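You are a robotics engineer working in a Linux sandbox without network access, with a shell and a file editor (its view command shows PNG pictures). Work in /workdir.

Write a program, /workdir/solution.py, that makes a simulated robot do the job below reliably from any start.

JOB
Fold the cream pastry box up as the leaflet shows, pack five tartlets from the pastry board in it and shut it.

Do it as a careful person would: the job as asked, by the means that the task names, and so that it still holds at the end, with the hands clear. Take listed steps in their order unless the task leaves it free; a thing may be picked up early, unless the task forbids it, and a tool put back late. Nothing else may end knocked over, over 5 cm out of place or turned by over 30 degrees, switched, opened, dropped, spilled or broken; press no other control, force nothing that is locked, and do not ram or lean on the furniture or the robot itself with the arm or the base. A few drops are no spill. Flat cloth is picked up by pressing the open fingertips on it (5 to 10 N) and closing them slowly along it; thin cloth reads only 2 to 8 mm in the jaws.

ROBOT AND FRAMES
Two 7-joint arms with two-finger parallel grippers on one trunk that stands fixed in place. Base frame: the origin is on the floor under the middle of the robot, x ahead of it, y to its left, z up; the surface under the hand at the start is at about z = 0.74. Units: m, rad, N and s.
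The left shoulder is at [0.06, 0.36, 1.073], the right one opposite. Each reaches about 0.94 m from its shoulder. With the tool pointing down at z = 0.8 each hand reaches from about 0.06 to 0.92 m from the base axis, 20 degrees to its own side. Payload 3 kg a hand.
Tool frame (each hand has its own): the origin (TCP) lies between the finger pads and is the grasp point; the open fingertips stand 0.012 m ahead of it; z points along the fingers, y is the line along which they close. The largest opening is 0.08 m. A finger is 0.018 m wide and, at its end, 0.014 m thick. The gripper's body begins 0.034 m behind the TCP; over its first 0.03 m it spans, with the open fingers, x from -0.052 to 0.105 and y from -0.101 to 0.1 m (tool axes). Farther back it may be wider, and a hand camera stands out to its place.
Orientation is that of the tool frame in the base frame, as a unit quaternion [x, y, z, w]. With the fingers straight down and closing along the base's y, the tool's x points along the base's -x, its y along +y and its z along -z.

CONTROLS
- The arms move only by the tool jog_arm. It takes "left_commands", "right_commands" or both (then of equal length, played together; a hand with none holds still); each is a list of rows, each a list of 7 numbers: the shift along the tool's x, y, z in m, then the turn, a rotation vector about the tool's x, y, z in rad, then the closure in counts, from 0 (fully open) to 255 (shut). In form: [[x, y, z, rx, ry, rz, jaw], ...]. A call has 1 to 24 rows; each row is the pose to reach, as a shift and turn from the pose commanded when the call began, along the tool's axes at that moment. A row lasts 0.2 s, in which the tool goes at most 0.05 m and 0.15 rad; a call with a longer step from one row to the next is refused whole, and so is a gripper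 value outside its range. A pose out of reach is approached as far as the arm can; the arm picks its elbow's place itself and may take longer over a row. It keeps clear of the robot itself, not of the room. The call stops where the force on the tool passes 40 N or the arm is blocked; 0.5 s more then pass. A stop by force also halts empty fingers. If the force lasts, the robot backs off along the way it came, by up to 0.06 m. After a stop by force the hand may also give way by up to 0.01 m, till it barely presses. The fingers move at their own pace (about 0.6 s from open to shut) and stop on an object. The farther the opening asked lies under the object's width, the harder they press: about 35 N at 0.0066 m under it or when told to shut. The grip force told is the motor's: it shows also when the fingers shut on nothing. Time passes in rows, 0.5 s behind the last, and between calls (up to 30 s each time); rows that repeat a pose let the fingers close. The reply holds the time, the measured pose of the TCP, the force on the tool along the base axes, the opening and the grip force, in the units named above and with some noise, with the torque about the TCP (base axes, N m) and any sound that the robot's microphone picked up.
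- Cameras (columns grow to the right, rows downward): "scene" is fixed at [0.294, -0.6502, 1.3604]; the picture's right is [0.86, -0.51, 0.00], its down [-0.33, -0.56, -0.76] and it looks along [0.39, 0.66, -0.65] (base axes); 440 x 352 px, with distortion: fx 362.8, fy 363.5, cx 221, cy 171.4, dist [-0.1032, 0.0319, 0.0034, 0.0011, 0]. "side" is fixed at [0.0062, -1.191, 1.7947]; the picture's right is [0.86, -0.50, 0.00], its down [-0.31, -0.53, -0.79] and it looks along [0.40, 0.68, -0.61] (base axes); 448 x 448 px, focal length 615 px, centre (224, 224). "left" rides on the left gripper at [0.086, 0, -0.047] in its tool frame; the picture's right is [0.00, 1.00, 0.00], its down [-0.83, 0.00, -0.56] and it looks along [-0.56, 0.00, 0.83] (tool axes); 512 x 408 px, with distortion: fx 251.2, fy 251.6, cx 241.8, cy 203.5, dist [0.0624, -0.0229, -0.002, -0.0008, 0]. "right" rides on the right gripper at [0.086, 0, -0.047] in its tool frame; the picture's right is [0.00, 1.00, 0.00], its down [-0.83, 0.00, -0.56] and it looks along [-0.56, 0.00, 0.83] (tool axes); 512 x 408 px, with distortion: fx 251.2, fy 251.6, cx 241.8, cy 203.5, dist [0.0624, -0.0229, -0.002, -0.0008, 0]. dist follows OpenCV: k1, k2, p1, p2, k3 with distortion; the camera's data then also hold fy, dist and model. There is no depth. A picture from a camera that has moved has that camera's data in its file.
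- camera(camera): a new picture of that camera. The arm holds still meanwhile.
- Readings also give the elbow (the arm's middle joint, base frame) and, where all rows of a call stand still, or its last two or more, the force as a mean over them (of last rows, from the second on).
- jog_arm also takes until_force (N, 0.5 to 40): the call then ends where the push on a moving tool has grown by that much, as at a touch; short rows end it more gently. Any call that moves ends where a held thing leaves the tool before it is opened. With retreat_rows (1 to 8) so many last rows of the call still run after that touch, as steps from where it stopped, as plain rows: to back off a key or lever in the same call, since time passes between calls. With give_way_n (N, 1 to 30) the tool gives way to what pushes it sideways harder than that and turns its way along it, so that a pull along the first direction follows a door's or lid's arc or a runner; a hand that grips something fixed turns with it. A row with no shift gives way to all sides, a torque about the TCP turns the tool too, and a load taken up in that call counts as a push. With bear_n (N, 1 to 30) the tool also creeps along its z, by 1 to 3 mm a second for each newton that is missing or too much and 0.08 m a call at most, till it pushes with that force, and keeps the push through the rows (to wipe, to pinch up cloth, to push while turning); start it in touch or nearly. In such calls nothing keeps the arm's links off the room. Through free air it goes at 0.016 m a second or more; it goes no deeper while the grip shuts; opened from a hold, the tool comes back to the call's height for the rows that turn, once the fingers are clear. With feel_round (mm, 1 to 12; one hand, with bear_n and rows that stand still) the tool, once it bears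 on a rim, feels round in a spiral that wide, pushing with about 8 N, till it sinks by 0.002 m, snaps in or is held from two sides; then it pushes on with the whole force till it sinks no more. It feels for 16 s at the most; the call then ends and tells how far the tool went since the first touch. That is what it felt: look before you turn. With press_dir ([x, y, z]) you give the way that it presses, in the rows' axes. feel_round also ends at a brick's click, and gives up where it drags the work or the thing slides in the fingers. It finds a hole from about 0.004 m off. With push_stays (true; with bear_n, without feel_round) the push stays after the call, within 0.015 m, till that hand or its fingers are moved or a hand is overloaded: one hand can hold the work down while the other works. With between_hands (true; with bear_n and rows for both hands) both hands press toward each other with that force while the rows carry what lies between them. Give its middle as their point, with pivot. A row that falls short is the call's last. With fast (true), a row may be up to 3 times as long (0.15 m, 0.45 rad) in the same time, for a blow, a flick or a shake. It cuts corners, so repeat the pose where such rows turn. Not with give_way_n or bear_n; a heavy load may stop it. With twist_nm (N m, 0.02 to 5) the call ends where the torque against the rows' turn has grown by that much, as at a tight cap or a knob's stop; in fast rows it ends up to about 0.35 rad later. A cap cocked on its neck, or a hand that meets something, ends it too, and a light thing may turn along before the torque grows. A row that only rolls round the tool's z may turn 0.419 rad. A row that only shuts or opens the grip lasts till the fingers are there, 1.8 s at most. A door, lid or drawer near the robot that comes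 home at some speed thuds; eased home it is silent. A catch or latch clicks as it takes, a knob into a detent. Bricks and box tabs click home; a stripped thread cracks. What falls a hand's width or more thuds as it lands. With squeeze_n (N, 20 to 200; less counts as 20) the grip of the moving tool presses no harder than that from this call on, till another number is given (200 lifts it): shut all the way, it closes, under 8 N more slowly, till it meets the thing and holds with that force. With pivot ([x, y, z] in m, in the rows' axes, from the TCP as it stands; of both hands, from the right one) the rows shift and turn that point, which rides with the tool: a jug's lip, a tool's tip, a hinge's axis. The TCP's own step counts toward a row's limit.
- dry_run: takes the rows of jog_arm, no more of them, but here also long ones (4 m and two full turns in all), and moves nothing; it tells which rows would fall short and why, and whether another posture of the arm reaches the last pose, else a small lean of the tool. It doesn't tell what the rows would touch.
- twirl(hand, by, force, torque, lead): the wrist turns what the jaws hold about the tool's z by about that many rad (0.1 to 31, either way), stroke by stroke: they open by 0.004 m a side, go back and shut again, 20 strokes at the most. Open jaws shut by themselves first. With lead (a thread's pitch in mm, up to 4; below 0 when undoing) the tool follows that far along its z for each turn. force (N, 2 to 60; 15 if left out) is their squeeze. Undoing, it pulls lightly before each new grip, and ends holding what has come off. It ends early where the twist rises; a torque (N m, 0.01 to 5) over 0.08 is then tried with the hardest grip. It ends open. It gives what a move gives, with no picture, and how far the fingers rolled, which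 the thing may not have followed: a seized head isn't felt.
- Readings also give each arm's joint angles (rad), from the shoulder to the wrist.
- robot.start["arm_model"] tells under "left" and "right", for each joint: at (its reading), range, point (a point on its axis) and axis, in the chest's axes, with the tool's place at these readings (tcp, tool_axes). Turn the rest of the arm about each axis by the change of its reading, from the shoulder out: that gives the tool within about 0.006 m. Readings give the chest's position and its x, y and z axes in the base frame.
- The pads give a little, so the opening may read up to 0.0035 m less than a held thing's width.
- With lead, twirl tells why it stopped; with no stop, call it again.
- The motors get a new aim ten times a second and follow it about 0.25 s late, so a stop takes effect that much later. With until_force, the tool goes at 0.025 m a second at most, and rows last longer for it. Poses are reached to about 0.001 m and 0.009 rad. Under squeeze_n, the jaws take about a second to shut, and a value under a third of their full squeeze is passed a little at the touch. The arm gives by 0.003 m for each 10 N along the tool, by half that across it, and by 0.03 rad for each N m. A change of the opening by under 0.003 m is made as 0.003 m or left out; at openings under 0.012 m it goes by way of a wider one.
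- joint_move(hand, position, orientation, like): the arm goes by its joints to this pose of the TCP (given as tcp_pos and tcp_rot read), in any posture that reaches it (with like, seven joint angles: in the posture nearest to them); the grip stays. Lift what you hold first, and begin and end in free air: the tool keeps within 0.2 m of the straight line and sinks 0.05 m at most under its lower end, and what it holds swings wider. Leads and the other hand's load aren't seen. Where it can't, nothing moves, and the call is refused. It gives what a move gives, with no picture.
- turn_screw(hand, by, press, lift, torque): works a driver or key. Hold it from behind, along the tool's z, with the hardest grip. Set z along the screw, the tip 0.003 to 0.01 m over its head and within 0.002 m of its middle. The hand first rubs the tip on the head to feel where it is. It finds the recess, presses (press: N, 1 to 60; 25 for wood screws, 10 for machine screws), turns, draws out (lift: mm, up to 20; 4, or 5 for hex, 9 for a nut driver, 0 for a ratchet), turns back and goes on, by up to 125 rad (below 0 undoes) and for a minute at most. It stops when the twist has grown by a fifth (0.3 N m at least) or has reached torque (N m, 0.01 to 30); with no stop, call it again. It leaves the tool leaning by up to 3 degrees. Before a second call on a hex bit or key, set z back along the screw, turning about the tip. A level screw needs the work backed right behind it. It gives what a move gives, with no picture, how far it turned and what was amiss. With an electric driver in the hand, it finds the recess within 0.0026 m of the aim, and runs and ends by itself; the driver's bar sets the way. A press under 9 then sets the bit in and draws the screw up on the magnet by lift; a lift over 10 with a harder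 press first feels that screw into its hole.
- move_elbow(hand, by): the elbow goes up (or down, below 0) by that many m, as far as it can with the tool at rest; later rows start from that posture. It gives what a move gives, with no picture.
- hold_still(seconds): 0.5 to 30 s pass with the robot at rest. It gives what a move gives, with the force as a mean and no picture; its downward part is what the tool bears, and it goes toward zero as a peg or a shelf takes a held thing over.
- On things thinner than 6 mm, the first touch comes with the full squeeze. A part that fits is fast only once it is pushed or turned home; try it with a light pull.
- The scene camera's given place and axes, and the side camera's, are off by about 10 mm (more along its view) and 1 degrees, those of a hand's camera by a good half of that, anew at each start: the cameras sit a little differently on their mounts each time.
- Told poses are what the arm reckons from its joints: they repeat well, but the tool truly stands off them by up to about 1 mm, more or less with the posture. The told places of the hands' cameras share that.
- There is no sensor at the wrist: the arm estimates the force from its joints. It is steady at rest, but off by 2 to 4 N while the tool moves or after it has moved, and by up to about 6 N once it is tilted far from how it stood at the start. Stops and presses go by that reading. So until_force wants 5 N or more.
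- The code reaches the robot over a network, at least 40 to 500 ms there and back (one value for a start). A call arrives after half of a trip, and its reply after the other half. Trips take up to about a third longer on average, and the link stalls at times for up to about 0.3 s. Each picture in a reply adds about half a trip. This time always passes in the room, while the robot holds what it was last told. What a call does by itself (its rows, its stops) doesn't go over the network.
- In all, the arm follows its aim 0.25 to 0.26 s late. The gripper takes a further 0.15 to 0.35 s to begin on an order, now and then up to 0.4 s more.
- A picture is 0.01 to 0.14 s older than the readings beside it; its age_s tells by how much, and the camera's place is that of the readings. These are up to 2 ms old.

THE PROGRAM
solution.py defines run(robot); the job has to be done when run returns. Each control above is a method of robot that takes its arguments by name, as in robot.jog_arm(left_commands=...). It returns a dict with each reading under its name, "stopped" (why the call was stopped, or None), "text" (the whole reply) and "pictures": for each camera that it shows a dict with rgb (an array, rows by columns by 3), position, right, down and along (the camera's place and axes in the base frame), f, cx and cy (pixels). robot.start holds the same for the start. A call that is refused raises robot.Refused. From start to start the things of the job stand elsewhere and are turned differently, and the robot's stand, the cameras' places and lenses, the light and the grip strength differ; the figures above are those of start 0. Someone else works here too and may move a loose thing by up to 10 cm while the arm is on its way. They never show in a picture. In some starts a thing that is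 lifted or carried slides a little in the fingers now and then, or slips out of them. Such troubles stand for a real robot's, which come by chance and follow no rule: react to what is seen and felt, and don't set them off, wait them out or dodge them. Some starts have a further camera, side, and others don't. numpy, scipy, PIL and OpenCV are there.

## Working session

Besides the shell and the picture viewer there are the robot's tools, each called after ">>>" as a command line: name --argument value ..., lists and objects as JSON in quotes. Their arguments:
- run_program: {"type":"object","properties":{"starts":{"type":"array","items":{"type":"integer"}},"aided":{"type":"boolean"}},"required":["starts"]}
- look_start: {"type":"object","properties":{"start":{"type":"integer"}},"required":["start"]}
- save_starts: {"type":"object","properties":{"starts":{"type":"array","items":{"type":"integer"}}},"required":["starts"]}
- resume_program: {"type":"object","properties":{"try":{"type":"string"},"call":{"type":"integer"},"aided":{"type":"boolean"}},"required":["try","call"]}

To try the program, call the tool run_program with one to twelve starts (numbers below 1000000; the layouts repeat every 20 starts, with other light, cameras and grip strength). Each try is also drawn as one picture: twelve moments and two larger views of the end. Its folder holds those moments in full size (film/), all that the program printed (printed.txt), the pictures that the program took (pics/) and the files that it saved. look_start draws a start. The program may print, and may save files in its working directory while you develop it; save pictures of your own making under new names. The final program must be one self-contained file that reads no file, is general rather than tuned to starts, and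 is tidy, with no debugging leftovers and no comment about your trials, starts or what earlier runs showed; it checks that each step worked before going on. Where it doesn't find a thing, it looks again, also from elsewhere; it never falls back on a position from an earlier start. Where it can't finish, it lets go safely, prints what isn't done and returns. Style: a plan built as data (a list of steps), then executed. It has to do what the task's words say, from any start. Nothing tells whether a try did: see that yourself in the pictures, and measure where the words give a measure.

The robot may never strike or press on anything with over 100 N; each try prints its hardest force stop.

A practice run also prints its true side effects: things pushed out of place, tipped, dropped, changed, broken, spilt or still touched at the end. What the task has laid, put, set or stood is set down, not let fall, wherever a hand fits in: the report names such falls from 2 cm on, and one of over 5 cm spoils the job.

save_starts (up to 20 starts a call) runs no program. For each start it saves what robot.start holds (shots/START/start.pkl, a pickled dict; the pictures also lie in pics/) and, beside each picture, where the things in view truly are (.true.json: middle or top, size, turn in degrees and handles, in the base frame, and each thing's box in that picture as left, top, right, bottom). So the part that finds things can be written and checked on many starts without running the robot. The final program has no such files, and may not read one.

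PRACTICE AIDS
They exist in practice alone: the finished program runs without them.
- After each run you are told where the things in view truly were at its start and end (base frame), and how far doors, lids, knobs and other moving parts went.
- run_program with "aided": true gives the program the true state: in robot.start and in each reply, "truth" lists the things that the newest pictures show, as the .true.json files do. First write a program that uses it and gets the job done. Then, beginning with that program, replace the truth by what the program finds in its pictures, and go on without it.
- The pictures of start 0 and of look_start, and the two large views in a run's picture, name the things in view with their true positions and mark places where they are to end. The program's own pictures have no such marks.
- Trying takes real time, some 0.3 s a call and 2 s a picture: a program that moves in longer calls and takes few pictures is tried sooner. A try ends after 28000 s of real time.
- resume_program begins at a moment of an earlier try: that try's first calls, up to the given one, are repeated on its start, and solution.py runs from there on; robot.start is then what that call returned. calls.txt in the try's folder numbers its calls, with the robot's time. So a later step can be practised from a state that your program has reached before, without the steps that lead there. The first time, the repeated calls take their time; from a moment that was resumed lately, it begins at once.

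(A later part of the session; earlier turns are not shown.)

```bash
cd /workdir && cat src/a_base.py src/b_box.py | head -330
```

```text
"""Folds a pastry box from its flat blank, packs five tartlets in it and shuts it.

Lengths are in mm and angles in degrees. PLAN, at the end, lists the steps; after each one the
hand cameras measure where the box stands and at what angles its creases rest.
"""
from collections import namedtuple
from contextlib import suppress

import cv2
import numpy as np
from scipy.spatial.transform import Rotation

X, Y, Z = np.eye(3)
HANDS = ('left', 'right')
TIP = 12.0  # the fingertips stand this far ahead of the TCP
PAD = 8.5  # half a finger's width

Pose = namedtuple('Pose', 'at axes gap')


class Failed(Exception):
    """A step went wrong; it may be tried again."""


class OutOfReach(Failed):
    """An arm fell short of a pose."""


def sin(angle):
    return np.sin(np.radians(angle))


def cos(angle):
    return np.cos(np.radians(angle))


def wrap(angle):
    return (angle + 180) % 360 - 180


def norm(vector):
    return float(np.linalg.norm(vector))


def heading(angle):
    return np.array([cos(angle), sin(angle), 0])


def bearing(vector):
    return np.degrees(np.arctan2(vector[1], vector[0]))


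def turn(axis, angle):
    """Rotation matrix about a unit axis."""
    cross = np.array([[0, -axis[2], axis[1]], [axis[2], 0, -axis[0]], [-axis[1], axis[0], 0]])
    return np.eye(3) + sin(angle) * cross + (1 - cos(angle)) * cross @ cross


def leaning(side, lean):
    """Axes of a tool that points down, its camera toward side and its body leaned that way."""
    x, z = side * cos(lean) - Z * sin(lean), -Z * cos(lean) - side * sin(lean)
    return np.column_stack([x, np.cross(z, x), z])


def shifted(pose, shift):
    return pose._replace(at=pose.at + shift)


# ---------------------------------------------------------------------------
# The box: its die-cut outline and where its panels are at given fold angles
# ---------------------------------------------------------------------------
# Box frame: origin on the table under the middle of the base, +y toward the lid.
# 'near' and 'far' panels lie at +x and -x. Outlines start with their crease.

CARD = 3.0


def symmetric(half):
    """Outline that is mirrored about x = 0."""
    return [(-half[0][0], half[0][1])] + half + [(-x, y) for x, y in half[:0:-1]]


def both_sides(name, parent, axis, outline):
    return {f'{side} {name}': (parent.format(side), (axis[0], axis[1] * s, 0), [(s * x, y) for x, y in outline])
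            for side, s in (('near', 1), ('far', -1))}


PANELS = {  # name: (parent, crease axis, outline)
    'base': (None, None, symmetric([(96.5, -74), (96.5, 74)])),
    **both_sides('side', 'base', (0, -1), [(96.5, -71), (96.5, 71), (144.5, 71), (144.5, -71)]),
    **both_sides('front ear', '{} side', (-1, 0),
                 [(100.3, -71), (142.6, -71), (142.6, -112), (132, -130.7), (100.3, -130.7)]),
    **both_sides('back ear', '{} side', (1, 0), [(100, 71), (142.6, 71), (142.6, 107), (132, 126.5), (100, 126.5)]),
    'front wall': ('base', (-1, 0, 0), symmetric([(96.5, -74), (96.5, -122)])),
    'wall top': ('front wall', (-1, 0, 0), symmetric([(94.5, -122), (94.5, -129)])),
    'inner wall': ('wall top', (-1, 0, 0), symmetric([(94.5, -129), (90.5, -175)])),
    **both_sides('tab', 'inner wall', (-1, 0), [(36, -175), (71, -175), (71, -178), (36, -178)]),
    'back wall': ('base', (1, 0, 0), symmetric([(96.5, 74), (96.5, 122)])),
    'lid': ('back wall', (1, 0, 0), symmetric([(92, 122), (92, 260)])),
    'flap': ('lid', (1, 0, 0), symmetric([(87, 260), (75.7, 300)])),
    **both_sides('wing', 'lid', (0, -1),
                 [(92, 127), (92, 253), (132, 239), (132, 172), (117.5, 145.7), (105.4, 133.3)]),
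}
NAMES = list(PANELS)
CREASES = [name for name in NAMES[1:] if 'tab' not in name]
TRAY = {'near side': 89.5, 'far side': 89.5, 'near front ear': 90, 'far front ear': 90, 'front wall': 89.5,
        'wall top': 86, 'inner wall': 93.5}  # creases that the double wall locks


class Box:
    """Place on the table and fold angles of the box."""

    def __init__(self, x, y, yaw, table, folds=None):
        self.x, self.y, self.yaw, self.table = x, y, yaw, table
        self.folds = dict(folds or dict.fromkeys(NAMES[1:], 0.0))

    def copy(self):
        return Box(self.x, self.y, self.yaw, self.table, self.folds)

    def add(self, key, amount):
        if key in self.folds:
            self.folds[key] += amount
        else:
            setattr(self, key, getattr(self, key) + amount)

    @property
    def origin(self):
        return np.array([self.x, self.y, self.table])

    @property
    def axes(self):
        return turn(Z, self.yaw)

    @property
    def curl(self):
        """How far the inner wall is rolled over the front wall."""
        return self.folds['wall top'] + self.folds['inner wall']

    @property
    def is_tray(self):
        return self.folds['front wall'] > 78 and self.curl > 150

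    def world(self, point):
        return self.origin + self.axes @ point

    def local(self, point):
        return (point - self.origin) @ self.axes

    def distance(self, other):
        """Roughly how far the rim stands from that of the other box."""
        return norm(self.origin - other.origin) + 2.5 * abs(wrap(self.yaw - other.yaw))

    def panels(self):
        """Turn and shift that carry each panel from the flat blank to its place."""
        placed = {'base': (self.axes, self.origin + Z * CARD / 2)}
        for name, (parent, axis, outline) in list(PANELS.items())[1:]:
            (rot, shift), fold, hinge = placed[parent], turn(axis, self.folds[name]), np.array([*outline[0], 0])
            placed[name] = rot @ fold, shift + rot @ (hinge - fold @ hinge)
        return np.array([r for r, _ in placed.values()]), np.array([t for _, t in placed.values()])

    def pose(self, point, side, gap=80, lean=0, across=X, tilt=0, pad=0):
        """A hand with its camera toward side, its jaws along across and the lowest point of its tips at point.

        The point lies midway between the fingers, or with pad = 1 or -1 on the pad toward or against across.
        tilt rolls the hand so that the finger toward across rises.
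        """
        roll = turn(np.cross(across, Z), tilt)
        axes = roll @ leaning(side, lean)
        tcp = np.array(point, float) - roll @ across * pad * gap / 2 - axes[:, 2] * TIP + Z * PAD * abs(sin(lean))
        return Pose(self.world(tcp), self.axes @ axes, gap)

    def corner(self, point, side, gap=80, lean=0):
        """A hand leaned toward side, with the corner of its tips that leads away from side at point."""
        return self.pose(point + side * PAD * cos(lean) - Z * 2 * PAD * sin(lean), side, gap, lean)

    def turned(self, pose, point, axis, angle):
        rot, point = turn(self.axes @ axis, angle), self.world(point)
        return Pose(point + rot @ (pose.at - point), rot @ pose.axes, pose.gap)


def on_panel(reach, angle):
    """Distance from the crease and height of a point on the outer face of a panel that is raised by angle."""
    return reach * cos(angle) + CARD / 2 * sin(angle), CARD / 2 * (1 - cos(angle)) + reach * sin(angle)


def on_inner_wall(top, inner, reach):
    """y and z of a point on the inner wall's outer face, with the front wall upright."""
    point = np.array([-74, 49.5]) + 7 * np.array([sin(top), cos(top)])
    angle = top + inner
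    return point + reach * np.array([sin(angle), cos(angle)]) + CARD / 2 * np.array([-cos(angle), sin(angle)])


def on_lid(back, lid, reach, off=CARD / 2):
    """A point on the lid's outer face, with the back wall's and the lid's creases at these angles."""
    angle = back + lid
    return (74 * Y + CARD / 2 * Z + 48 * (Y * cos(back) + Z * sin(back))
            + reach * (Y * cos(angle) + Z * sin(angle)) + off * (Y * sin(angle) - Z * cos(angle)))


def on_flap(lid, flap, reach):
    """A point on the flap's outer face, with the back wall upright."""
    angle = lid + flap
    return on_lid(90, lid, 138, 0) + reach * (Z * cos(angle) - Y * sin(angle)) + CARD / 2 * (
        Y * cos(angle) + Z * sin(angle))
```

```bash
cd /workdir && cat src/e_arms.py
```

```text
# ---------------------------------------------------------------------------
# Moving the arms
# ---------------------------------------------------------------------------

CAMERA = np.array([86, 0, -47]), 34.1  # a hand camera's place in the tool frame, and its slant
OUTWARD = {'left': Y, 'right': -Y}
SHOULDERS = {'left': np.array([60, 360, 0]), 'right': np.array([60, -360, 0])}
ELBOWS_OUT = {'left': [-0.19, 0.52, 0.75, 1.93, -0.46, 0.87, -0.77],
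              'right': [-1.25, 0.65, 1.22, 2.11, -0.78, 0.94, -1.16]}


def gaze(eye, azimuth, pitch):
    """The hand whose camera is at eye, stands out toward azimuth and looks inward by pitch from straight down."""
    axes = leaning(heading(azimuth), pitch - CAMERA[1])
    return Pose(eye - axes @ CAMERA[0], axes, 80)


class Arms:
    """Plays paths of absolute poses, and keeps track of what each hand was last told."""

    def __init__(self, robot):
        self.robot, self.now, self.clicks = robot, robot.start, 0
        self.aim = {hand: self.measured(hand) for hand in HANDS}

    def measured(self, hand):
        return Pose(1000 * np.array(self.now[f'{hand}_tcp_pos']),
                    Rotation.from_quat(self.now[f'{hand}_tcp_rot']).as_matrix(), 1000 * self.now[f'{hand}_finger_gap'])

    def give(self, hand):
        """How far the hand is pushed off its aim."""
        return self.measured(hand).at - self.aim[hand].at

    def sync(self, hand):
        self.aim[hand] = self.measured(hand)._replace(gap=self.aim[hand].gap)

    def wait(self, seconds):
        self.now = self.robot.hold_still(seconds=seconds)

    def row(self, hand, pose):
        at, axes, _ = self.aim[hand]
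        return [*((pose.at - at) @ axes / 1000).tolist(),
                *Rotation.from_matrix(axes.T @ pose.axes).as_rotvec().tolist(),
                float(np.clip(255 * (1 - pose.gap / 80), 0, 255))]

    def play(self, **paths):
        """One row for each pose; a hand with a shorter path waits at its end."""
        for _ in range(40):
            count = min(max(map(len, paths.values())), 24)
            parts = {hand: (path + path[-1:] * count)[:count] for hand, path in paths.items()}
            self.now = self.robot.jog_arm(**{f'{hand}_commands': [self.row(hand, pose) for pose in part]
                                             for hand, part in parts.items()})
            self.aim.update({hand: part[-1] for hand, part in parts.items()})
            self.clicks += self.now['text'].count('click')
            stopped = self.now['stopped']
            if stopped or 'out of reach' in self.now['text']:
                for hand in paths:
                    self.sync(hand)
                if not stopped:
                    raise OutOfReach('a pose is out of reach')
                if 'left the tool' not in stopped:
                    raise Failed(stopped)
                count = np.argmin([sum(norm(part[i].at - self.aim[hand].at) for hand, part in parts.items())
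                                   for i in range(count)])
            if count >= max(map(len, paths.values())):
                return
            paths = {hand: path[count:] or path[-1:] for hand, path in paths.items()}
            if stopped:
                paths = {hand: self.line(hand, path[:1], 12) + path[1:] for hand, path in paths.items()}
        raise Failed('a move keeps being stopped')

    def line(self, hand, way, step=45):
        """Rows that lead through the poses of way, at most step apart."""
        rows, last = [], self.aim[hand]
        for pose in way:
            spin = Rotation.from_matrix(last.axes.T @ pose.axes).as_rotvec()
            count = int(max(1, np.ceil(norm(pose.at - last.at) / step), np.ceil(norm(spin) / 0.14)))
            rows += [Pose(last.at + (pose.at - last.at) * share,
                          last.axes @ Rotation.from_rotvec(spin * share).as_matrix(), pose.gap)
                     for share in np.arange(1, count + 1) / count]
            last = pose
        return rows

    def via(self, hand, way, step=45):
        self.play(**{hand: self.line(hand, way, step)})

    def route(self, hand, goal, safe):
        """Rows that go up to a safe height, across, and down to the goal, turning the way the wrist can."""
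        start = self.aim[hand]
        up, over = (shifted(pose, Z * max(safe - pose.at[2], 0)) for pose in (start, goal))
        way = [up] if safe > start.at[2] else []
        middle = bearing(OUTWARD[hand]) + (20 if hand == 'left' else -20)
        first, last = (wrap(bearing(pose.axes[:, 0]) - middle) for pose in (start, goal))
        if abs(last - first) > 120:
            way.append(Pose((up.at + over.at) / 2, leaning(heading(middle + (first + last) / 2), 0), goal.gap))
        return self.line(hand, way + [over, goal])

    def touch(self, hand, depth):
        """Goes down till the hand meets something, by depth at most. Tells whether it did."""
        path = self.line(hand, [shifted(self.aim[hand], -Z * depth)], 3)
        self.now = self.robot.jog_arm(until_force=8, **{f'{hand}_commands': [self.row(hand, pose) for pose in path]})
        self.sync(hand)
        return bool(self.now['stopped'])

    def soften_grip(self, hand):
        """From now on these jaws close more slowly and with the least squeeze."""
        self.now = self.robot.jog_arm(squeeze_n=20, **{f'{hand}_commands': [self.row(hand, self.aim[hand])]})

    def elbow_out(self, hand, pose):
        self.now = self.robot.joint_move(hand=hand, position=(pose.at / 1000).tolist(), like=ELBOWS_OUT[hand],
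                                         orientation=Rotation.from_matrix(pose.axes).as_quat().tolist())
        self.aim[hand] = pose._replace(gap=self.aim[hand].gap)

    def balls(self, seer):
        """What of the robot may stand in the picture of this hand's camera."""
        return [ball for hand in HANDS for ball in hand_balls(
            *self.measured(hand), None if hand == seer else 1000 * np.array(self.now[f'{hand}_elbow']))]
```

```bash
cd /workdir && sed -n 1,400p src/f_job.py
```

```text
# ---------------------------------------------------------------------------
# The job
# ---------------------------------------------------------------------------

SIGN = {'near': 1, 'far': -1, 'back': 1, 'front': -1}
CAMERA_SIDE = {'left': -Y, 'right': Y}  # in the box's frame: the left hand works from the front, the right from behind
SPOTS = [(42, 40, X), (-42, 40, X), (42, -31, X), (-42, -31, X), (0, 4, Y)]  # in the box: x, y, line of the jaws


class Job:
    """What the robot knows of the scene, and the actions that the plan is made of."""

    def __init__(self, robot):
        self.robot, self.arms = robot, Arms(robot)
        self.mounts = {hand: Mount() for hand in HANDS}
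        self.box = Box(640, -150, 180, 740)
        self.overview, self.edge, self.board, self.home = {}, None, None, None
        self.packed, self.carried = [], None
        self.attempt = 0

    # ----- looking and holding -----

    def move(self, **goals):
        self.arms.play(**{hand: self.arms.route(hand, goal, self.box.table + 120) for hand, goal in goals.items()})

    def move_near(self, **goals):
        """For viewpoints, which need not be met exactly."""
        with suppress(OutOfReach):
            self.move(**goals)

    def parked(self, hand):
        place = (600, 200, 210) if hand == 'left' else (620, -420, 180)
        return Pose(place + Z * self.box.table, leaning(OUTWARD[hand], 0), 80)

    def watching(self, hand):
        """Where a hand's camera overlooks the box."""
        if self.box.folds['back wall'] > 30:
            eye = np.array((-50, -230, 300) if hand == 'left' else (220, 150, 300))
            return gaze(self.box.world(eye), self.box.yaw + bearing(eye), 40)
        y = -110 if hand == 'left' else 215 if self.box.folds['front wall'] > 70 else 100
        return self.box.pose((0, y, 165), CAMERA_SIDE[hand])

    def picture(self, hand):
        return View(self.robot.camera(camera=hand)['pictures'][hand], self.mounts[hand], self.arms.balls(hand),
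                    self.edge and (self.edge, self.box.table))

    def look(self, hands, changed=()):
        """Finds the box with these hands' cameras: from where they are, else from higher up and farther out."""
        for swing in (25, 90, 180):
            views = [self.picture(hand) for hand in hands]
            box = locate(views, self.box, changed, 110 + swing // 2, swing)
            if shown(views, box):
                self.box = box
                return views
            self.move_near(**{hand: shifted(self.arms.aim[hand], 50 * Z + 20 * OUTWARD[hand]) for hand in hands})
        raise Failed('the box is not to be seen')

    def confirm(self, hand, limit=22):
        """Looks again while the other hand is at the box, which must not have strayed meanwhile."""
        before = self.box
        self.look([hand])
        if self.box.distance(before) > limit:
            raise Failed('the box has moved')

    def inspect(self, changed=()):
        self.move_near(**{hand: self.watching(hand) for hand in HANDS})
        self.look(HANDS, changed)

    def hold(self, hand, point, lean, press):
        """Pins the card to the table with both open fingertips, aiming press below its face."""
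        side = CAMERA_SIDE[hand]
        self.move(**{hand: self.box.pose((*point, 9), side, lean=lean)})
        self.arms.via(hand, [self.box.pose((*point, CARD - press), side, lean=lean)], 3)

    def check_wall(self, hand):
        if not 0.8 < self.arms.measured(hand).gap < 7:
            raise Failed('the side wall is not in the jaws')

    def lift(self, hand):
        self.arms.via(hand, [shifted(self.arms.aim[hand], 22 * Z)], 8)

    def let_go(self):
        """After a mishap: the hands open, unless one carries a tartlet, and draw back along their fingers."""
        self.arms.wait(1)
        for distance in (0, 30, 40):
            paths = {}
            for hand in HANDS:
                self.arms.sync(hand)
                at, axes, gap = self.arms.aim[hand]
                away = -distance * axes[:, 2] * (at[2] < self.box.table + 250)
                paths[hand] = self.arms.line(hand, [Pose(at + away, axes, max(gap, 24))] * 3, 8)
            try:
                self.arms.play(**paths)
            except Failed:
                self.arms.wait(1)
        for hand in HANDS:
            self.arms.sync(hand)

    # ----- getting ready -----

    def survey(self):
        """Finds the blank, the table's edge and the pastry board from high above."""
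        right, left = ((-180, 200), (-320, 100), (-80, 330))[self.attempt % 3]
        self.move(right=gaze((460, right, 1190), 180, 22), left=gaze((480, left, 1170), 180, 24))
        self.overview = {hand: self.picture(hand) for hand in HANDS}
        self.box = locate([self.overview['right']], Box(640, right, 180, self.box.table), reach=240, swing=180)
        if not shown([self.overview['right']], self.box):
            raise Failed('the blank is not to be seen')
        self.measure_room()
        for hand in HANDS:
            self.arms.elbow_out(hand, self.parked(hand))

    def measure_room(self):
        self.edge = find_table_edge(self.overview['right'], self.box.table)
        tartlets = find_tartlets(self.overview['left'], self.box.table + BOARD[2])
        if len(tartlets) < 3:
            raise Failed('the tartlets are not to be seen')
        self.board = find_board(self.overview['left'], np.mean(tartlets, 0), 50)

    def place_before_board(self, x, y, *zones):
        """The place (x, y), moved to the right till the board is out of these zones: (x from, x to, y up to)."""
        rim = np.concatenate([np.linspace(a, b, 30) for a, b in zip(self.board, np.roll(self.board, 1, 0))])
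        limits = [point[1] - front for point in rim for low, high, front in zones if low < point[0] - x < high]
        return np.array([x, min([y, *limits]), self.box.table])

    def over_blank(self):
        self.move_near(right=self.box.pose((0, 110, 230), Y))
        self.look(['right'])

    def feel_table(self):
        """Measures the table's height by touching the blank."""
        self.over_blank()
        self.move(right=self.box.pose((0, 20, 25), Y))
        if not self.arms.touch('right', 45):
            raise Failed('no table is felt')
        self.arms.via('right', [shifted(self.arms.aim['right'], -2 * Z)])
        self.box.table = self.arms.measured('right').at[2] - TIP - CARD
        self.move(right=self.box.pose((0, 110, 230), Y))
        self.confirm('right')

    def lay_square(self):
        """Slides the blank till its front faces the board and its near side overhangs the table's edge."""
        x = np.clip(530, self.edge + 76, self.edge + 120)
        for _ in range(14):
            self.over_blank()
            angle = wrap(180 - self.box.yaw)
            square = abs(angle) < 5
            room = 0 if abs(angle) < 15 and abs(self.box.x - x) < 40 else 50
            goal = self.place_before_board(x, -175, (-105 - room, 105 + room, 210), (-160 - room, 160 + room, 160))
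            way = goal - self.box.origin
            if angle >= 5:  # the near wing is pushed: it must stay within reach, and the lid on the table
                way[0] = max(way[0], 625 - self.box.x, min(self.edge + 170 - self.box.x, 0) * (angle > 15))
            if norm(way) > (9 if square else 30):
                self.drag(way * min(1, 160 / norm(way)))
            elif not square:
                self.swing(np.clip(angle, -32, 32))
            else:
                self.home = self.box.copy()
                return
        raise Failed('the blank does not follow')

    def drag(self, way):
        spot = 110 * Y * (max(self.box.folds['near side'], self.box.folds['far side']) > 55)
        self.hold('right', (spot - 0.12 * way @ self.box.axes)[:2], 20, 4)
        self.arms.via('right', [shifted(self.arms.aim['right'], way / 0.85)], 6)
        self.lift('right')
        self.box.add('x', way[0])
        self.box.add('y', way[1])

    def swing(self, angle):
        """Turns the blank by pushing a wing's edge sideways; beyond the table the finger reaches lower."""
        box, out, pivot = self.box, X * np.sign(angle), np.array([0, -40, 0])
        lean = 4 if angle > -15 else -12

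        def at(reach, height, angle=0):
            point = out * reach + 215 * Y
            beyond = self.edge - box.world(pivot + turn(Z, angle) @ (point - pivot))[0]
            drop = np.interp(beyond, (22, 32), (0, 6))
            pose = box.pose(point + (height - drop) * Z, Y, 80, lean, out, -2.5 - 0.75 * drop, 1)
            return box.turned(pose, pivot, Z, angle)

        self.move(right=at(148, 12))
        self.arms.via('right', [at(147, 1.3), at(132, 1.3)], 3)
        self.arms.play(right=[at(132, 1.3, a) for a in np.linspace(0, angle, int(abs(angle) / 2) + 2)])
        self.arms.via('right', [at(138, 1.3, angle), at(138, 25, angle)], 10)
        box.x, box.y, _ = box.world(pivot - turn(Z, angle) @ pivot)
        box.add('yaw', angle)

    def calibrate(self):
        """Learns how the hand cameras really sit, from views of the blank all round."""
        self.over_blank()
        sights = {'right': (((0, -150, 300), 270, 28), ((110, -60, 320), 345, 28), ((-90, -40, 320), 180, 24)),
                  'left': (((110, 190, 300), 45, 36), ((0, 200, 270), 90, 34), ((-110, 130, 320), 150, 32))}
        views = []
        for hand, eyes in sights.items():
            for eye, azimuth, pitch in eyes:
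                self.move_near(**{hand: gaze(self.box.origin + eye, azimuth, pitch)})
                views.append(self.picture(hand))
            self.move(**{hand: self.parked(hand)})
            self.arms.elbow_out(hand, self.parked(hand))
        if not adjust_mounts(views, self.box):
            for mount in self.mounts.values():
                mount.error[:] = 0
            raise Failed('the views of the blank disagree')
        self.measure_room()

    # ----- sides and ears -----

    def seat(self, at, out, reach, height, give):
        """Sets the right pad against a cut edge till the arm gives by so much. Returns its depth and idle error."""
        idle = self.arms.give('right') @ self.box.axes
        height, depth = height - idle[2], give + 1
        self.arms.via('right', [at(reach + 6, max(height, 0) + 3), at(reach + 5, height),
                                at(reach - depth, height - 1)], 3)
        for _ in range(3):
            missing = give - (self.arms.give('right') @ self.box.axes - idle) @ out
            if abs(missing) < 0.7:
                break
            depth += 1.4 * missing
            self.arms.via('right', [at(reach - depth, height - 1)], 3)
        return depth, idle

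    def on_side(self, out, y, lean, tilt=-2.5):
        """Poses of the right hand's outer pad, by distance from a side's crease and height."""
        box = self.box
        return lambda reach, height: box.pose(out * (96.5 + reach) + y * Y + height * Z, Y, 80, lean, out, tilt, 1)

    def pin_for_side(self, out):
        """The left hand pins the base and is braced against the push from out."""
        self.hold('left', (-6, -40), 22, 12)
        self.arms.via('left', [shifted(self.arms.aim['left'], self.box.axes @ out * 7)], 4)
        self.confirm('right')

    def crack(self, out, give=4.3, top=25):
        """Lifts a side that lies flat on the table by the friction of a pad on its cut edge."""
        at = self.on_side(out, 22, 3)
        self.move(right=at(56, 8))
        depth, idle = self.seat(at, out, 48, (-1.2, -2, 0.8)[self.attempt % 3], give)
        self.arms.via('right', [at(48 * cos(a) - depth - min(1, a / 10), 48 * sin(a) - idle[2])
                                for a in np.linspace(0, top, 7)[1:]])
        held = (self.arms.give('right') @ self.box.axes - idle) @ out > 1.2
        if held:
            self.arms.wait(2)
        self.arms.via('right', [at(54, 48 * sin(top) - 8), at(56, 8)], 10)
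        return held

    def raise_side(self, which):
        """Lifts a side by its cut edge, far enough for a finger to get behind it."""
        out, rest = X * SIGN[which], self.box.folds[f'{which} side']
        self.pin_for_side(out)
        overhangs = self.box.world(out * 144.5)[0] < self.edge - 9 and rest < 5
        at = self.on_side(out, 22, 10, -12 if overhangs else -2.5)
        if overhangs or rest >= 5:
            self.move(right=at(56, 8))
        elif self.crack(out):
            rest = 8
            self.arms.via('right', [at(56, 8)])
        else:
            raise Failed('the pad slid off the edge')
        height = -6 if overhangs else max(2.5, 48 * sin(rest) - 7)
        depth, idle = self.seat(at, out, 48 * cos(rest), height, 4)
        self.arms.via('right', [at(48 * cos(a) - depth * np.clip((60 - a) / 35, 0.25, 1),
                                   height + 48 * (sin(a) - sin(rest)) - idle[2]) for a in np.linspace(rest, 72, 9)[1:]])
        self.arms.wait(3)
        away = shifted(self.arms.aim['right'], self.box.axes @ out * 30)
        self.arms.via('right', [away, shifted(away, 30 * Z), self.watching('right')], 20)
        self.lift('left')

    def fold_side(self, which, end=139):
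        """Folds a side well past upright, since it springs back."""
        out = X * SIGN[which]
        self.hold('left', (0, -108), 18, 10)
        self.confirm('right')
        at, start = self.on_side(out, -20, 20), min(self.box.folds[f'{which} side'] - 3, 60)
        arc = [at(48 * cos(a) + 1.5 - max(0, 60 - a) / 10, 48 * sin(a) - 9) if a <= 90 else at(*on_panel(39, a))
               for a in np.linspace(start, end, int((end - start) / 6))]
        self.move(right=at(52, 48 * sin(start) + 4))
        self.arms.via('right', [at(51, 48 * sin(start) - 11)] + arc, 8)
        self.arms.wait(6)
        self.arms.via('right', [at(39 * cos(end) + 8, 39 * sin(end) + 10), at(4, 50), at(22, 62)], 12)
        self.move(right=self.watching('right'))
        self.lift('left')

    def fold_ear(self, which, end_of_box, end):
        """The outer finger sweeps an ear round; then the jaws press it toward its side wall."""
        hand, holder = ('right', 'left') if end_of_box == 'back' else HANDS
        out, side = X * SIGN[which], Y * SIGN[end_of_box]
        lean = 8 if (hand, which) == ('left', 'far') else 0
        self.hold(holder, *(((0, -108), 18, 10) if holder == 'left' else ((0, 110), 15, 7)))
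        self.confirm(hand)
        box = self.box

        def at(x, y, gap=60, pad=1, height=18):
            return box.pose(out * x + side * y + Z * height, side, gap, lean, out, 0, pad)

        def face(angle, reach):
            return np.array([98 - reach * sin(angle) + 1.5 * cos(angle), 79.7 + reach * cos(angle) + 1.5 * sin(angle)])

        def sweep(angle):
            return at(*face(angle, 42 + angle / 15)) if angle <= 90 else at(*face(angle, 34) - (14, 0))

        def press(angle, room):
            x, y = face(angle, np.interp(angle, (90, 135), (32, 41))) + (min(1.5, room / 4 - 1.5), 0)
            return at(x, y, 98 - x + room, -1)

        end += 2 * self.attempt
        self.move(**{hand: at(114, 121.7, height=40)})
        self.arms.via(hand, [at(114, 121.7)] + [sweep(a) for a in (*range(0, 121, 15), 132)], 9)
        self.arms.wait(1.5)
        self.arms.via(hand, [at(52, 85), at(45, 112), at(66, 122, 54, -1), at(66, 100, 54, -1)], 25)
        self.arms.via(hand, [press(*v) for v in ((90, 22), (105, 20), (120, 17), (135, 12), (145, 6), (end, 0),
                                                 (end, 0))], 9)
        self.arms.wait(6)
        self.arms.via(hand, [press(*v) for v in ((145, 8), (130, 14), (110, 20), (90, 22), (78, 22))]
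                      + [shifted(press(78, 22), 55 * Z)], 15)
        self.move_near(**{hand: self.watching(hand)})
        self.lift(holder)

    # ----- the double front wall -----

    def fold_front(self):
        """The right hand holds the far side; the left raises the front wall and rolls the inner wall over it."""
        held, start = self.box.copy(), np.clip(self.box.folds['far side'], 70, 90)

        def grip(angle, up=0, gap=0, reach=27):
            point = (up ** 2 / 386 - 96.5 - reach * cos(angle), 45, 1.5 + reach * sin(angle) + up)
            return held.pose(point, Y, gap, 20, -X, angle - 90)

        self.move(right=grip(start, 0, 44, 70))
        self.arms.via('right', [grip(start, 0, gap) for gap in (44, 30, 20, 12, 0, 0, 0)], 15)
        self.check_wall('right')
        if self.box.curl > 75:
            self.arms.via('right', [grip(90)], 10)
            self.catch_inner_wall()
        else:
            self.raise_front(grip, start)
            shift = min(70, -110 - held.y)
            held.add('y', shift)
            self.box.add('y', shift)
            self.home = held
            self.arms.play(right=self.arms.line('right', [grip(74)], 12),
                           left=self.arms.line('left', [self.box.pose((0, -150, 150), -Y)], 20))
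            self.look(['left'], ['front wall'])
            if self.box.folds['front wall'] < 25:
                raise Failed('the front wall stayed down')
            self.roll_inner_wall(grip)
        self.squeeze_double_wall()
        self.arms.via('right', [grip(90, 0, 30)] * 3 + [grip(90, 0, 30, 80)], 20)

    def raise_front(self, grip, start):
        """Tips the box sideways to get the left fingers under the front flap, which they then swing up."""
        def at(y, z):
            return self.box.corner((-62, y, z), -Y, 12, 22)

        self.arms.play(right=[grip(start + (90 - start) * k, 50 * k) for k in np.arange(1, 7) / 6],
                       left=self.arms.route('left', at(-188, 60), self.box.table + 120))
        self.arms.via('left', [at(-186, 26), at(-170.5, 26)], 10)
        shares = np.arange(1, 9) / 8
        self.arms.play(right=[grip(90 - 16 * k, 50 * (1 - k)) for k in shares],
                       left=[at(-170.5 + 13 * k ** 1.6, 26 + 4 * k) for k in shares])
        self.arms.via('left', [at(-74 - (89 - a / 18) * cos(a) - 1.5 * sin(a), 1.5 + (89 - a / 18) * sin(a))
                               for a in (24, 28, 32, 36, 42, 48, 56, 64, 72, 80, 86)], 12)
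        self.arms.wait(3)
        self.arms.via('left', [at(-125, 72), at(-170, 72), at(-175, 110)], 12)

    def across_front(self, y, z, gap, tilt=0):
        """The left hand with its jaws across the front wall and its inner pad at y and z."""
        return self.box.pose((53, y, z), X, gap, 0, Y, tilt, 1)

    def roll_inner_wall(self, grip):
        """The back of the left hand's inner finger pushes the front wall upright and rolls the flap over the ears."""
        def behind(y, z, tilt, gap=12):
            return self.across_front(y - 14 * cos(tilt), z - 14 * sin(tilt), gap, tilt)

        self.move(left=behind(-168, 48, 22))
        self.arms.via('left', [behind(y, z, 22) for y, z in ((-155, 50), (-140, 62), (-125, 74), (-108, 84))], 8)
        self.arms.play(right=self.arms.line('right', [grip(90)], 10),
                       left=[behind(-108 + 3 * k, 84 + k, 22) for k in (1, 2, 3)])
        for top, tilt in ((0, 22), (20, 18), (40, 12), (60, 6), (80, 0)):
            self.arms.via('left', [behind(*on_inner_wall(top, 0, 36), tilt, 12 + max(0, top - 20) / 2)], 6)
        for inner in (10, 25, 40, 55):
            y, z = on_inner_wall(90, inner, 36) - (6 if inner < 20 else 0, 0)
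            self.arms.via('left', [self.across_front(y, z, y + 76.5)] * 2, 5)

    def catch_inner_wall(self):
        """Takes a rolled wall that has sprung open: the outer finger sets it upright, the inner comes down on it."""
        def at(y, z, tilt):
            return self.across_front(y + 38 * cos(tilt), z + 38 * sin(tilt), 38, tilt)

        self.move(left=at(-150, 45, 40))
        self.arms.via('left', [at(-130, 32, 40), at(-100, 34, 40)]
                      + [at(-70, 40, tilt) for tilt in range(40, -1, -5)], 6)
        self.arms.via('left', [self.across_front(-34, 37, 46), self.across_front(-41, 28, 39),
                               self.across_front(-45, 21, 33)], 4)

    def squeeze_double_wall(self):
        """The left jaws fold the inner wall down against the front wall, and bite again where they stall."""
        def through(*points):
```

```bash
cd /workdir && sed -n 400,900p src/f_job.py
```

```text
        def through(*points):
            for point in points:
                self.arms.via('left', [self.across_front(*point)] * 2, 4)

        through((-49, 12, 27), (-52, 8, 24), (-57, 8, 19), (-62, 9, 13), (-66, 10, 8))
        for _ in range(6):
            through((-70.5, 10, 0), (-70.5, 10, 0))
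            if self.arms.measured('left').gap < 10.4:
                break
            through((-66.5, 9, 8), (-66.5, 11, 8))
        through((-66.5, 9, 8), (-65.5, 8, 10), (-64, 8, 13), (-56, 10, 29))
        self.arms.via('left', [self.across_front(-56, 80, 29)], 20)

    def press_tabs(self):
        """Presses on the wall's top till the tabs have clicked into their slots."""
        def at(height):
            return self.box.pose((0, -68, height), -Y, lean=-10)

        self.move(left=at(58))
        self.arms.via('left', [at(38.5 - self.attempt / 2)], 2)
        self.arms.wait(3)
        self.arms.via('left', [at(60), at(100)], 10)
        if self.arms.clicks < 2 and self.attempt < 2:
            raise Failed('the tabs have not clicked')

    # ----- the lid -----

    def on_wall(self, gap=0, height=24):
        """The left hand astride the near side wall."""
        return self.box.pose((96.5, -33, height), -Y, gap, 30)

    def take_wall(self):
        self.move(left=self.on_wall(36, 72))
        self.arms.via('left', [self.on_wall(gap) for gap in (36, 20, 12, 0, 0, 0)], 15)
        self.check_wall('left')

    def leave_wall(self):
        away = [self.box.pose((96.5, y, z), -Y, 24, 30) for y, z in ((-52, 60), (-80, 70), (-160, 110))]
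        self.arms.via('left', [self.on_wall(24, 22)] * 4 + away, 20)

    def place_tray(self, from_edge, from_board):
        """Sets the tray where both hands reach its lid, its middle at least so far from the table's edge and board."""
        goal = self.place_before_board(max(582, self.edge + from_edge), -85, (-115, 115, from_board), (-160, -70, 150))
        self.home = Box(*goal[:2], 180, self.box.table)
        if self.box.distance(self.home) > 18:
            self.carry_tray()

    def carry_tray(self):
        self.take_wall()
        self.arms.via('left', [self.on_wall(0, 28)])
        self.box = Box(self.home.x, self.home.y, 180, self.box.table, self.box.folds)
        self.arms.via('left', [self.on_wall(0, 28), self.on_wall()], 12)
        self.leave_wall()
        self.inspect()
        if self.box.distance(self.home) > 30:
            raise Failed('the tray is not in its place')

    def behind_lid(self, point, lean=28, x=0):
        return self.box.corner(point + x * X, Y, 80, lean)

    def crease_lid(self):
        """Raises back wall and lid, creases both, and lays them back; the lid then floats above the table."""
        self.take_wall()
        tipped = [self.box.turned(self.on_wall(), -75.5 * Y, X, angle) for angle in range(10)]
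        inward, length = Y * sin(28) + Z * cos(28), 178
        under = on_lid(9, 0, length) - 24 * inward
        self.arms.play(left=tipped[1::2], right=self.arms.route(
            'right', self.behind_lid(under * Y + 35 * Y + 40 * Z), self.box.table + 120))
        self.arms.via('right', [self.behind_lid(under + 30 * Y), self.behind_lid(under)], 8)
        self.arms.play(left=tipped[8::-1] + [self.on_wall(0, 22), self.on_wall(0, 20)])
        up = ([on_lid(back, 0, length) - (24 - (back - 9) / 5) * inward for back in range(12, 63, 5)]
              + [on_lid(back, 0, length - 14) for back in range(66, 91, 6)]
              + [on_lid(90, lid, length - 14) for lid in np.linspace(8, 40 + 4 * self.attempt, 6)])
        self.arms.via('right', [self.behind_lid(point) for point in up], 20)
        self.arms.wait(2)

        def before(back, lid):
            return self.behind_lid(on_lid(back, lid, 160, -CARD / 2) - 2 * PAD * Y, 0)

        self.arms.via('right', [self.behind_lid(on_lid(*v, 164)) for v in ((90, 25), (75, 20), (55, 18), (40, 18))]
                      + [self.behind_lid(np.array(p), 0) for p in ((0, 225, 240), (0, 90, 255))] + [before(62, 22)], 35)
        self.arms.via('right', [before(*v) for v in ((52, 18), (42, 15), (32, 12), (22, 9), (12, 6), (4, 4), (0, 2),
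                                                     (0, 0.5))], 30)
        self.arms.wait(3)
        self.arms.via('right', [before(*v) for v in ((0, 6), (6, 14), (10, 24))], 30)
        self.leave_wall()

    def fold_on_lid(self, spot, start, way, arc, off, dwell):
        """The right hand gets under a panel of the floating lid, the left presses the lid flat, the right folds."""
        def holder(height):
            return self.box.pose((*spot, height), -Y, lean=22)

        self.move(left=holder(42), right=start)
        self.arms.via('right', way, 8)
        self.arms.via('left', [holder(height) for height in range(19, -3, -3)], 8)
        self.arms.via('right', arc, 8)
        self.arms.wait(dwell)
        self.arms.via('right', off, 12)
        self.arms.via('left', [holder(42)], 8)

    def fold_wing(self, which):
        out, end = X * SIGN[which], 162 + 2 * self.attempt

        def at(reach, height, tilt=0):
            return self.box.pose(out * (92 + reach) + 226 * Y + height * Z, Y, 80, 12, out, tilt, 1)

        def under(angle):
            tilt = 24 * np.clip((85 - angle) / 50, 0, 1)
            return at(40 * cos(angle) + 1.5 * sin(angle) - 8 * sin(tilt) - tilt / 10,
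                      1.5 + 40 * sin(angle) - 8 * cos(tilt), -tilt)

        self.fold_on_lid((-18 * SIGN[which], 156), at(58, 30, -24), [at(50, 8, -24), under(19)],
                         [under(a) for a in range(25, 91, 5)] + [at(*on_panel(31, a)) for a in np.linspace(98, end, 9)],
                         [at(31 * cos(end) + 8, 31 * sin(end) + 10), at(4, 42), at(22, 54)], 6)

    def fold_flap(self):
        """Creases the flap only so far that it stays springy: its spring is what holds the lid shut."""
        def at(reach, height):
            return self.box.corner((-20, 260 + reach, height), Y, 12, 24)

        def under(angle):
            if angle > 66:
                return at(*on_panel(31, angle))
            return at(40 * cos(angle) + 1.5 * sin(angle) - 4 - min(80 - angle, 45) / 12, 40 * sin(angle) - 7.5)

        self.fold_on_lid((20, 176), at(54, 50), [at(52, 13), under(30)],
                         [under(a) for a in np.linspace(36, 100 + 3 * self.attempt, 12)], [at(25, 35), at(35, 60)], 4)

    # ----- packing -----

    def off_board(self, point):
        """How far a point lies outside the board, and the outward direction of the edge nearest to it."""
        corners, _, normals = outward(self.board[:, :2])
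        beyond = ((point[:2] - corners) * normals).sum(1)
        return beyond.max(), np.append(normals[beyond.argmax()], 0)

    def tartlets(self, view):
        """Feet of the tartlets in this view: those in the box, in its frame, and the others."""
        inside, outside, table = [], [], self.box.table
        for foot in find_tartlets(view, table + BOARD[2]):
            pixel = view.pixels(foot + Z * TARTLET_HEIGHT)
            level = np.interp(self.off_board(foot)[0], (2, 12, 30), (BOARD[2], 8, 0))  # between, it leans on the edge
            in_box, loose_one = (view.ground(pixel, table + height + TARTLET_HEIGHT) - Z * TARTLET_HEIGHT
                                 for height in (CARD, level))
            if np.all(np.abs(self.box.local(in_box)[:2]) < (90, 66)):
                inside.append(self.box.local(in_box) * (1, 1, 0))
            else:
                outside.append(loose_one)
        return inside, outside

    def count_packed(self):
        self.move_near(left=gaze(self.box.world((20, -45, 235)), self.box.yaw - 90, 25),
                       right=self.box.pose((0, 290, 170), Y))
        self.packed = self.tartlets(self.look(['left'])[0])[0]

    def holds_tartlet(self):
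        """So light a grip reads nothing now and then, so it is read several times."""
        for _ in range(4):
            if self.arms.now['left_gripper_force'] > 0.35:
                return True
            self.arms.wait(0.5)
        return False

    def check_grip(self):
        if not self.holds_tartlet():
            raise Failed('the tartlet is not in the fingers')

    def grasp_for(self, foot, others):
        """The left hand round a tartlet's rim: clear of the others, the board's edge and the box's walls."""
        def room(azimuth):
            return min([45] + [norm(foot + reach * heading(azimuth + 90) - other)
                               for other in others for reach in (-40, 40) if norm(other - foot) > 20])

        back = (SHOULDERS['left'] - foot) * (1, 1, 0)
        lean = np.clip((norm(back) - 780) / 3, 0, 30)
        side = heading(max((bearing(back) + angle for angle in (0, -30, 30, -60, -90, -120)), key=room))
        off, out = self.off_board(foot)
        if 2 < off < 50:
            side = out * np.sign(out @ heading(110))
        offset = self.box.local(foot)[:2]
        beyond = np.abs(offset) - (96.5, 74)
        if beyond.max() < (110 if off > 25 else 50):
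            back = side = self.box.axes[:, beyond.argmax()] * np.sign(offset[beyond.argmax()])
            lean = 15
        axes = turn(np.cross(Z, back) / norm(back), lean) @ leaning(side, 0)
        return Pose(foot + Z * (17 + 5 * sin(lean)), axes, 66)

    def reach_tartlet(self):
        """Comes down over the nearest tartlet in stages, and starts anew whenever that has moved."""
        aside = ((0, 0), (-60, -90), (40, 70))[self.attempt % 3]
        self.move_near(left=gaze(self.board.mean(0) + (aside[0], 100 + aside[1], 370), 90, 20))
        view = self.picture('left')
        self.board = find_board(view, self.board.mean(0), 110)
        target, grasp, height = SHOULDERS['left'], None, None
        for _ in range(8):
            loose_ones = self.tartlets(view)[1]
            if not loose_ones:
                break
            foot = min(loose_ones, key=lambda foot: norm(foot - target))
            if height == 28 and norm(foot - target) < 8:
                return grasp
            if -15 < self.off_board(foot)[0] < 40:
                return self.reach_at_edge(foot)
            height = 28 if height == 100 and norm(foot - target) < 15 else 100
            target, grasp = foot, self.grasp_for(foot, loose_ones)
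            hover = shifted(grasp, -height * grasp.axes[:, 2])
            self.arms.play(left=self.arms.route('left', hover, hover.at[2]))
            view = self.picture('left')
        raise Failed('no tartlet is to be seen')

    def reach_at_edge(self, guess):
        """A tartlet at the board's edge may lie tilted: only a look from straight above tells its place."""
        self.move_near(left=gaze(guess + 200 * Z, 70, 20))
        loose_ones = sorted(self.tartlets(self.picture('left'))[1], key=lambda foot: norm(foot - guess))
        if not loose_ones or norm(loose_ones[0] - guess) > 40:
            raise Failed("the tartlet at the board's edge is not to be seen")
        grasp = self.grasp_for(loose_ones[0], loose_ones)
        self.move(left=shifted(grasp, -50 * grasp.axes[:, 2]))
        return grasp

    def fetch_tartlet(self):
        """Takes a tartlet lightly by its rim and brings it, low over the table, to the front of the box."""
        grasp, gap = self.reach_tartlet(), 45 - self.attempt / 3
        self.arms.via('left', [grasp], 15)
        self.arms.soften_grip('left')
        self.carried = grasp._replace(gap=gap)
        self.arms.via('left', [self.carried] * 5)
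        self.arms.via('left', [shifted(self.carried, 15 * Z)], 5)
        self.check_grip()
        self.arms.via('left', [shifted(self.carried, 26 * Z), self.box.pose((0, -125, 43), -Y, gap),
                               self.box.pose((0, -112, 74), -Y, gap)], 25)

    def return_tartlet(self):
        """Takes a carried tartlet back. If none is felt, the fingers stay above its rim: it may be standing there."""
        if self.carried:
            above = shifted(self.carried, 17 * Z)
            self.move(left=above)
            place = self.carried if self.holds_tartlet() else above
            self.arms.via('left', [place] + [place._replace(gap=60)] * 4, 5)
            self.carried = None

    def free_spot(self):
        """Where the next tartlet goes, and how the jaws lie there."""
        def room(spot):
            middle, jaws = np.array([*spot[:2], 0]), spot[2]
            return min([norm(middle + reach * jaws - other) - size for other in self.packed
                        for reach, size in ((0, 50), (33, 35), (-33, 35))], default=50)

        anywhere = ([(x, y, X) for x in range(-42, 43, 3) for y in range(-32, 41, 3)]
                    + [(x, y, Y) for x in range(-57, 58, 3) for y in range(-12, 22, 3)])
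        return next((spot for spot in SPOTS if room(spot) > 2), None) or max(anywhere, key=room)

    def pack(self, count):
        """Brings the number of tartlets in the box up to count."""
        if self.attempt or count == 1:
            self.count_packed()
        if len(self.packed) >= count:
            return
        self.fetch_tartlet()
        box, (x, y, jaws), slant = self.box, self.free_spot(), norm(self.carried.axes[:2, 2])

        def at(height, gap=self.carried.gap):
            return box.pose((x, y, 9 + 12 * slant + height), np.cross(jaws, Z), gap, 0, jaws)

        self.check_grip()
        self.arms.via('left', [at(65)], 25)
        self.confirm('right', 16)
        self.check_grip()
        self.arms.via('left', [at(10), at(3), at(0)], 12)
        self.box, self.carried = box, None
        self.arms.via('left', [at(0, 53)] * 4 + [at(20, 53), at(100, 53)], 25)
        self.count_packed()
        if len(self.packed) < count:
            raise Failed('the tartlet is not in the box')

    # ----- shutting -----

    def astride(self, lid, y=78, z=38):
        """The right hand with one fingertip behind the back wall and the other on the lid."""
        tilt = 90 - lid + np.degrees(np.arcsin(((49.5 - z) * sin(lid) + 1.5 + (74 - y) * cos(lid)) / 80))
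        return self.box.pose((0, y, z), X, 80, 0, Y, -tilt, 1)

    def steady(self, height, y=0):
        """The left fingertips on the front wall's top, the hand leaned out of the lid's way."""
        return self.box.pose((0, y - 70.5 + PAD * cos(48), height), -Y, lean=48)

    def catch_lid(self):
        """Takes a lid that has sprung up halfway: the right hand comes from behind and sets the back wall upright."""
        goal, back = self.astride(34), self.box.axes @ Y
        start = np.interp(self.box.folds['back wall'] + self.box.folds['lid'], (35, 100, 140), (200, 100, 50))
        self.move(left=self.steady(70, -70), right=shifted(goal, start * back))
        self.arms.via('left', [self.steady(54, -15), self.steady(52), self.steady(44)], 5)
        self.arms.via('right', [shifted(goal, 40 * back - 8 * Z), goal, self.astride(42)], 5)
        self.arms.via('left', [self.steady(54), self.steady(58, -20), self.steady(75, -80),
                               self.box.pose((0, -170, 120), -Y, lean=15)], 12)
        self.arms.via('right', [self.astride(lid) for lid in (49, 56, 63)], 5)

    def bring_lid_over(self):
        """The left hand pins the box by its front wall while the right brings the lid over till its wings are in."""
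        bend, inward, steady = self.box.folds['lid'], Y * sin(32) + Z * cos(32), self.steady

        def under(back, depth):
            return self.behind_lid(on_lid(back - 0.75 * bend, bend, 139.5) - depth * inward, 32, -18)

        def over(*way):
            return [self.behind_lid(on_lid(90, lid, reach), 28, -18) for lid, reach in way]

        self.move(left=steady(60), right=self.behind_lid(325 * Y + 60 * Z, 32, -18))
        self.arms.via('left', [steady(44)], 3)
        self.arms.via('right', [self.behind_lid(320 * Y + 16 * Z, 32, -18), under(9, 14)], 10)
        self.arms.via('right', [under(back, 16 - (back - 9) / 12) for back in range(13, 59, 5)]
                      + [self.behind_lid(on_lid(back - 0.75 * bend, bend, 124), 30, -18) for back in range(66, 91, 6)],
                      20)
        self.arms.via('right', over((10, 116), (17, 110), (24, 105), (30, 102), (34, 102), (38, 102), (42, 102)), 12)
        self.arms.via('left', [steady(54), steady(58, -20), steady(75, -80)], 12)
        self.arms.via('right', over((46, 102), (50, 102), (56, 101), (62, 99)), 6)

    def straddle_hinge(self):
        """The left hand keeps the lid down while the right one turns to hold both lid and back wall."""
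        def on_top(rise, y=0):
            return self.box.pose(on_lid(90, 63, 127) + (28, y + PAD * cos(36), rise), -Y, lean=36)

        self.arms.via('left', [on_top(22, -95), on_top(14, -10)], 25)
        self.arms.via('left', [on_top(6), on_top(-1.5)], 4)
        off, goal, back = shifted(self.arms.aim['right'], 14 * Z), self.astride(63), self.box.axes @ Y
        self.arms.via('right', [off, shifted(off, 100 * back), shifted(goal, 32 * back + 18 * Z)], 20)
        self.arms.via('right', [shifted(goal, 8 * back + 5 * Z), goal], 5)
        self.arms.via('left', [on_top(15)], 4)
        self.arms.via('left', [on_top(20, -80), self.box.pose((0, -170, 120), -Y, lean=15)])

    def tuck_flap(self):
        """The left hand bends the flap in behind the front wall while the right lowers the lid."""
        def at(point):
            return self.box.corner(point + 18 * X, -Y, 80, 40)

        rest = on_flap(63, self.box.folds['flap'], 28)
        self.arms.via('left', [at(rest - 45 * Y + 10 * Z)], 20)
        self.arms.via('left', [at(rest - 10 * Y + 8 * Z)]
                      + [at(on_flap(63.5, angle - 63.5, 28) + 2 * Y) for angle in (118, 130, 142, 154, 160)], 9)
        for lid, y, z in ((66, -59.5, 79), (68, -59, 74), (70, -58.5, 69), (72, -58.5, 66), (74, -58.5, 65),
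                          (76, -58.5, 65), (78, -59.5, 65)):
            self.arms.play(left=self.arms.line('left', [at(y * Y + z * Z)], 3),
                           right=self.arms.line('right', [self.astride(lid)], 3))
        self.arms.via('left', [at(-75 * Y + 70 * Z), at(-120 * Y + 90 * Z)], 8)

    def press_lid(self):
        for lid in (81, 84, 87, 89, 91):
            self.arms.via('right', [self.astride(lid)], 4)
        self.arms.wait(6)
        self.arms.via('right', [self.astride(85), self.astride(70), self.astride(60, 90, 60),
                                self.box.pose((0, 130, 150), X, 80, 0, Y, -20, 1)], 10)
        self.arms.wait(4)

    def shut(self):
        if self.box.folds['back wall'] + self.box.folds['lid'] > 160:
            self.move(right=self.astride(65, 88, 55))
            self.arms.via('right', [self.astride(70)], 4)
            return self.press_lid()
        if self.box.folds['back wall'] + self.box.folds['lid'] > 35:
            self.catch_lid()
        else:
            self.bring_lid_over()
            self.straddle_hinge()
        self.box.folds.update({'back wall': 88, 'lid': 65})
        self.confirm('left')
        self.arms.via('right', [self.astride(63)], 4)
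        self.tuck_flap()
        self.press_lid()

    # ----- carrying out a step -----

    def put_back(self):
        """Brings the box back to its working place if it has strayed from there."""
        if self.home and self.box.distance(self.home) > 45:
            if self.box.is_tray:
                self.carry_tray()
            else:
                self.lay_square()
                self.inspect()

    def carry_out(self, step):
        """Does a step and checks it, as often as it allows. Tells whether it is done."""
        middles = {name: sum(span) / 2 / len(names.split(' + '))
                   for names, span in step.rests.items() for name in names.split(' + ')}
        for self.attempt in range(step.tries):
            try:
                self.return_tartlet()
                if self.attempt and (step.rests or self.box.is_tray):
                    self.inspect(list(middles))
                self.put_back()
                step.action(self, *step.arguments)
                if not step.rests:
                    return True
                self.box.folds.update(middles)
                self.inspect(list(middles))
                angles = {names: sum(self.box.folds[name] for name in names.split(' + ')) for names in step.rests}
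                wrong = [f'the {names} rests at {angles[names]:.0f} degrees'
                         for names, (low, high) in step.rests.items() if not low <= angles[names] <= high]
                if not wrong:
                    return True
                print(f'{step.name}: {", ".join(wrong)}')
            except (Failed, self.robot.Refused) as trouble:
                print(f'{step.name}: {trouble}')
                self.let_go()
        return False

    def stand_clear(self):
        """Sets down what the left hand still carries, and takes both hands away."""
        try:
            self.return_tartlet()
            self.move(**{hand: self.parked(hand) for hand in HANDS})
        except (Failed, self.robot.Refused) as trouble:
            print(f'standing clear: {trouble}')
            self.let_go()
```

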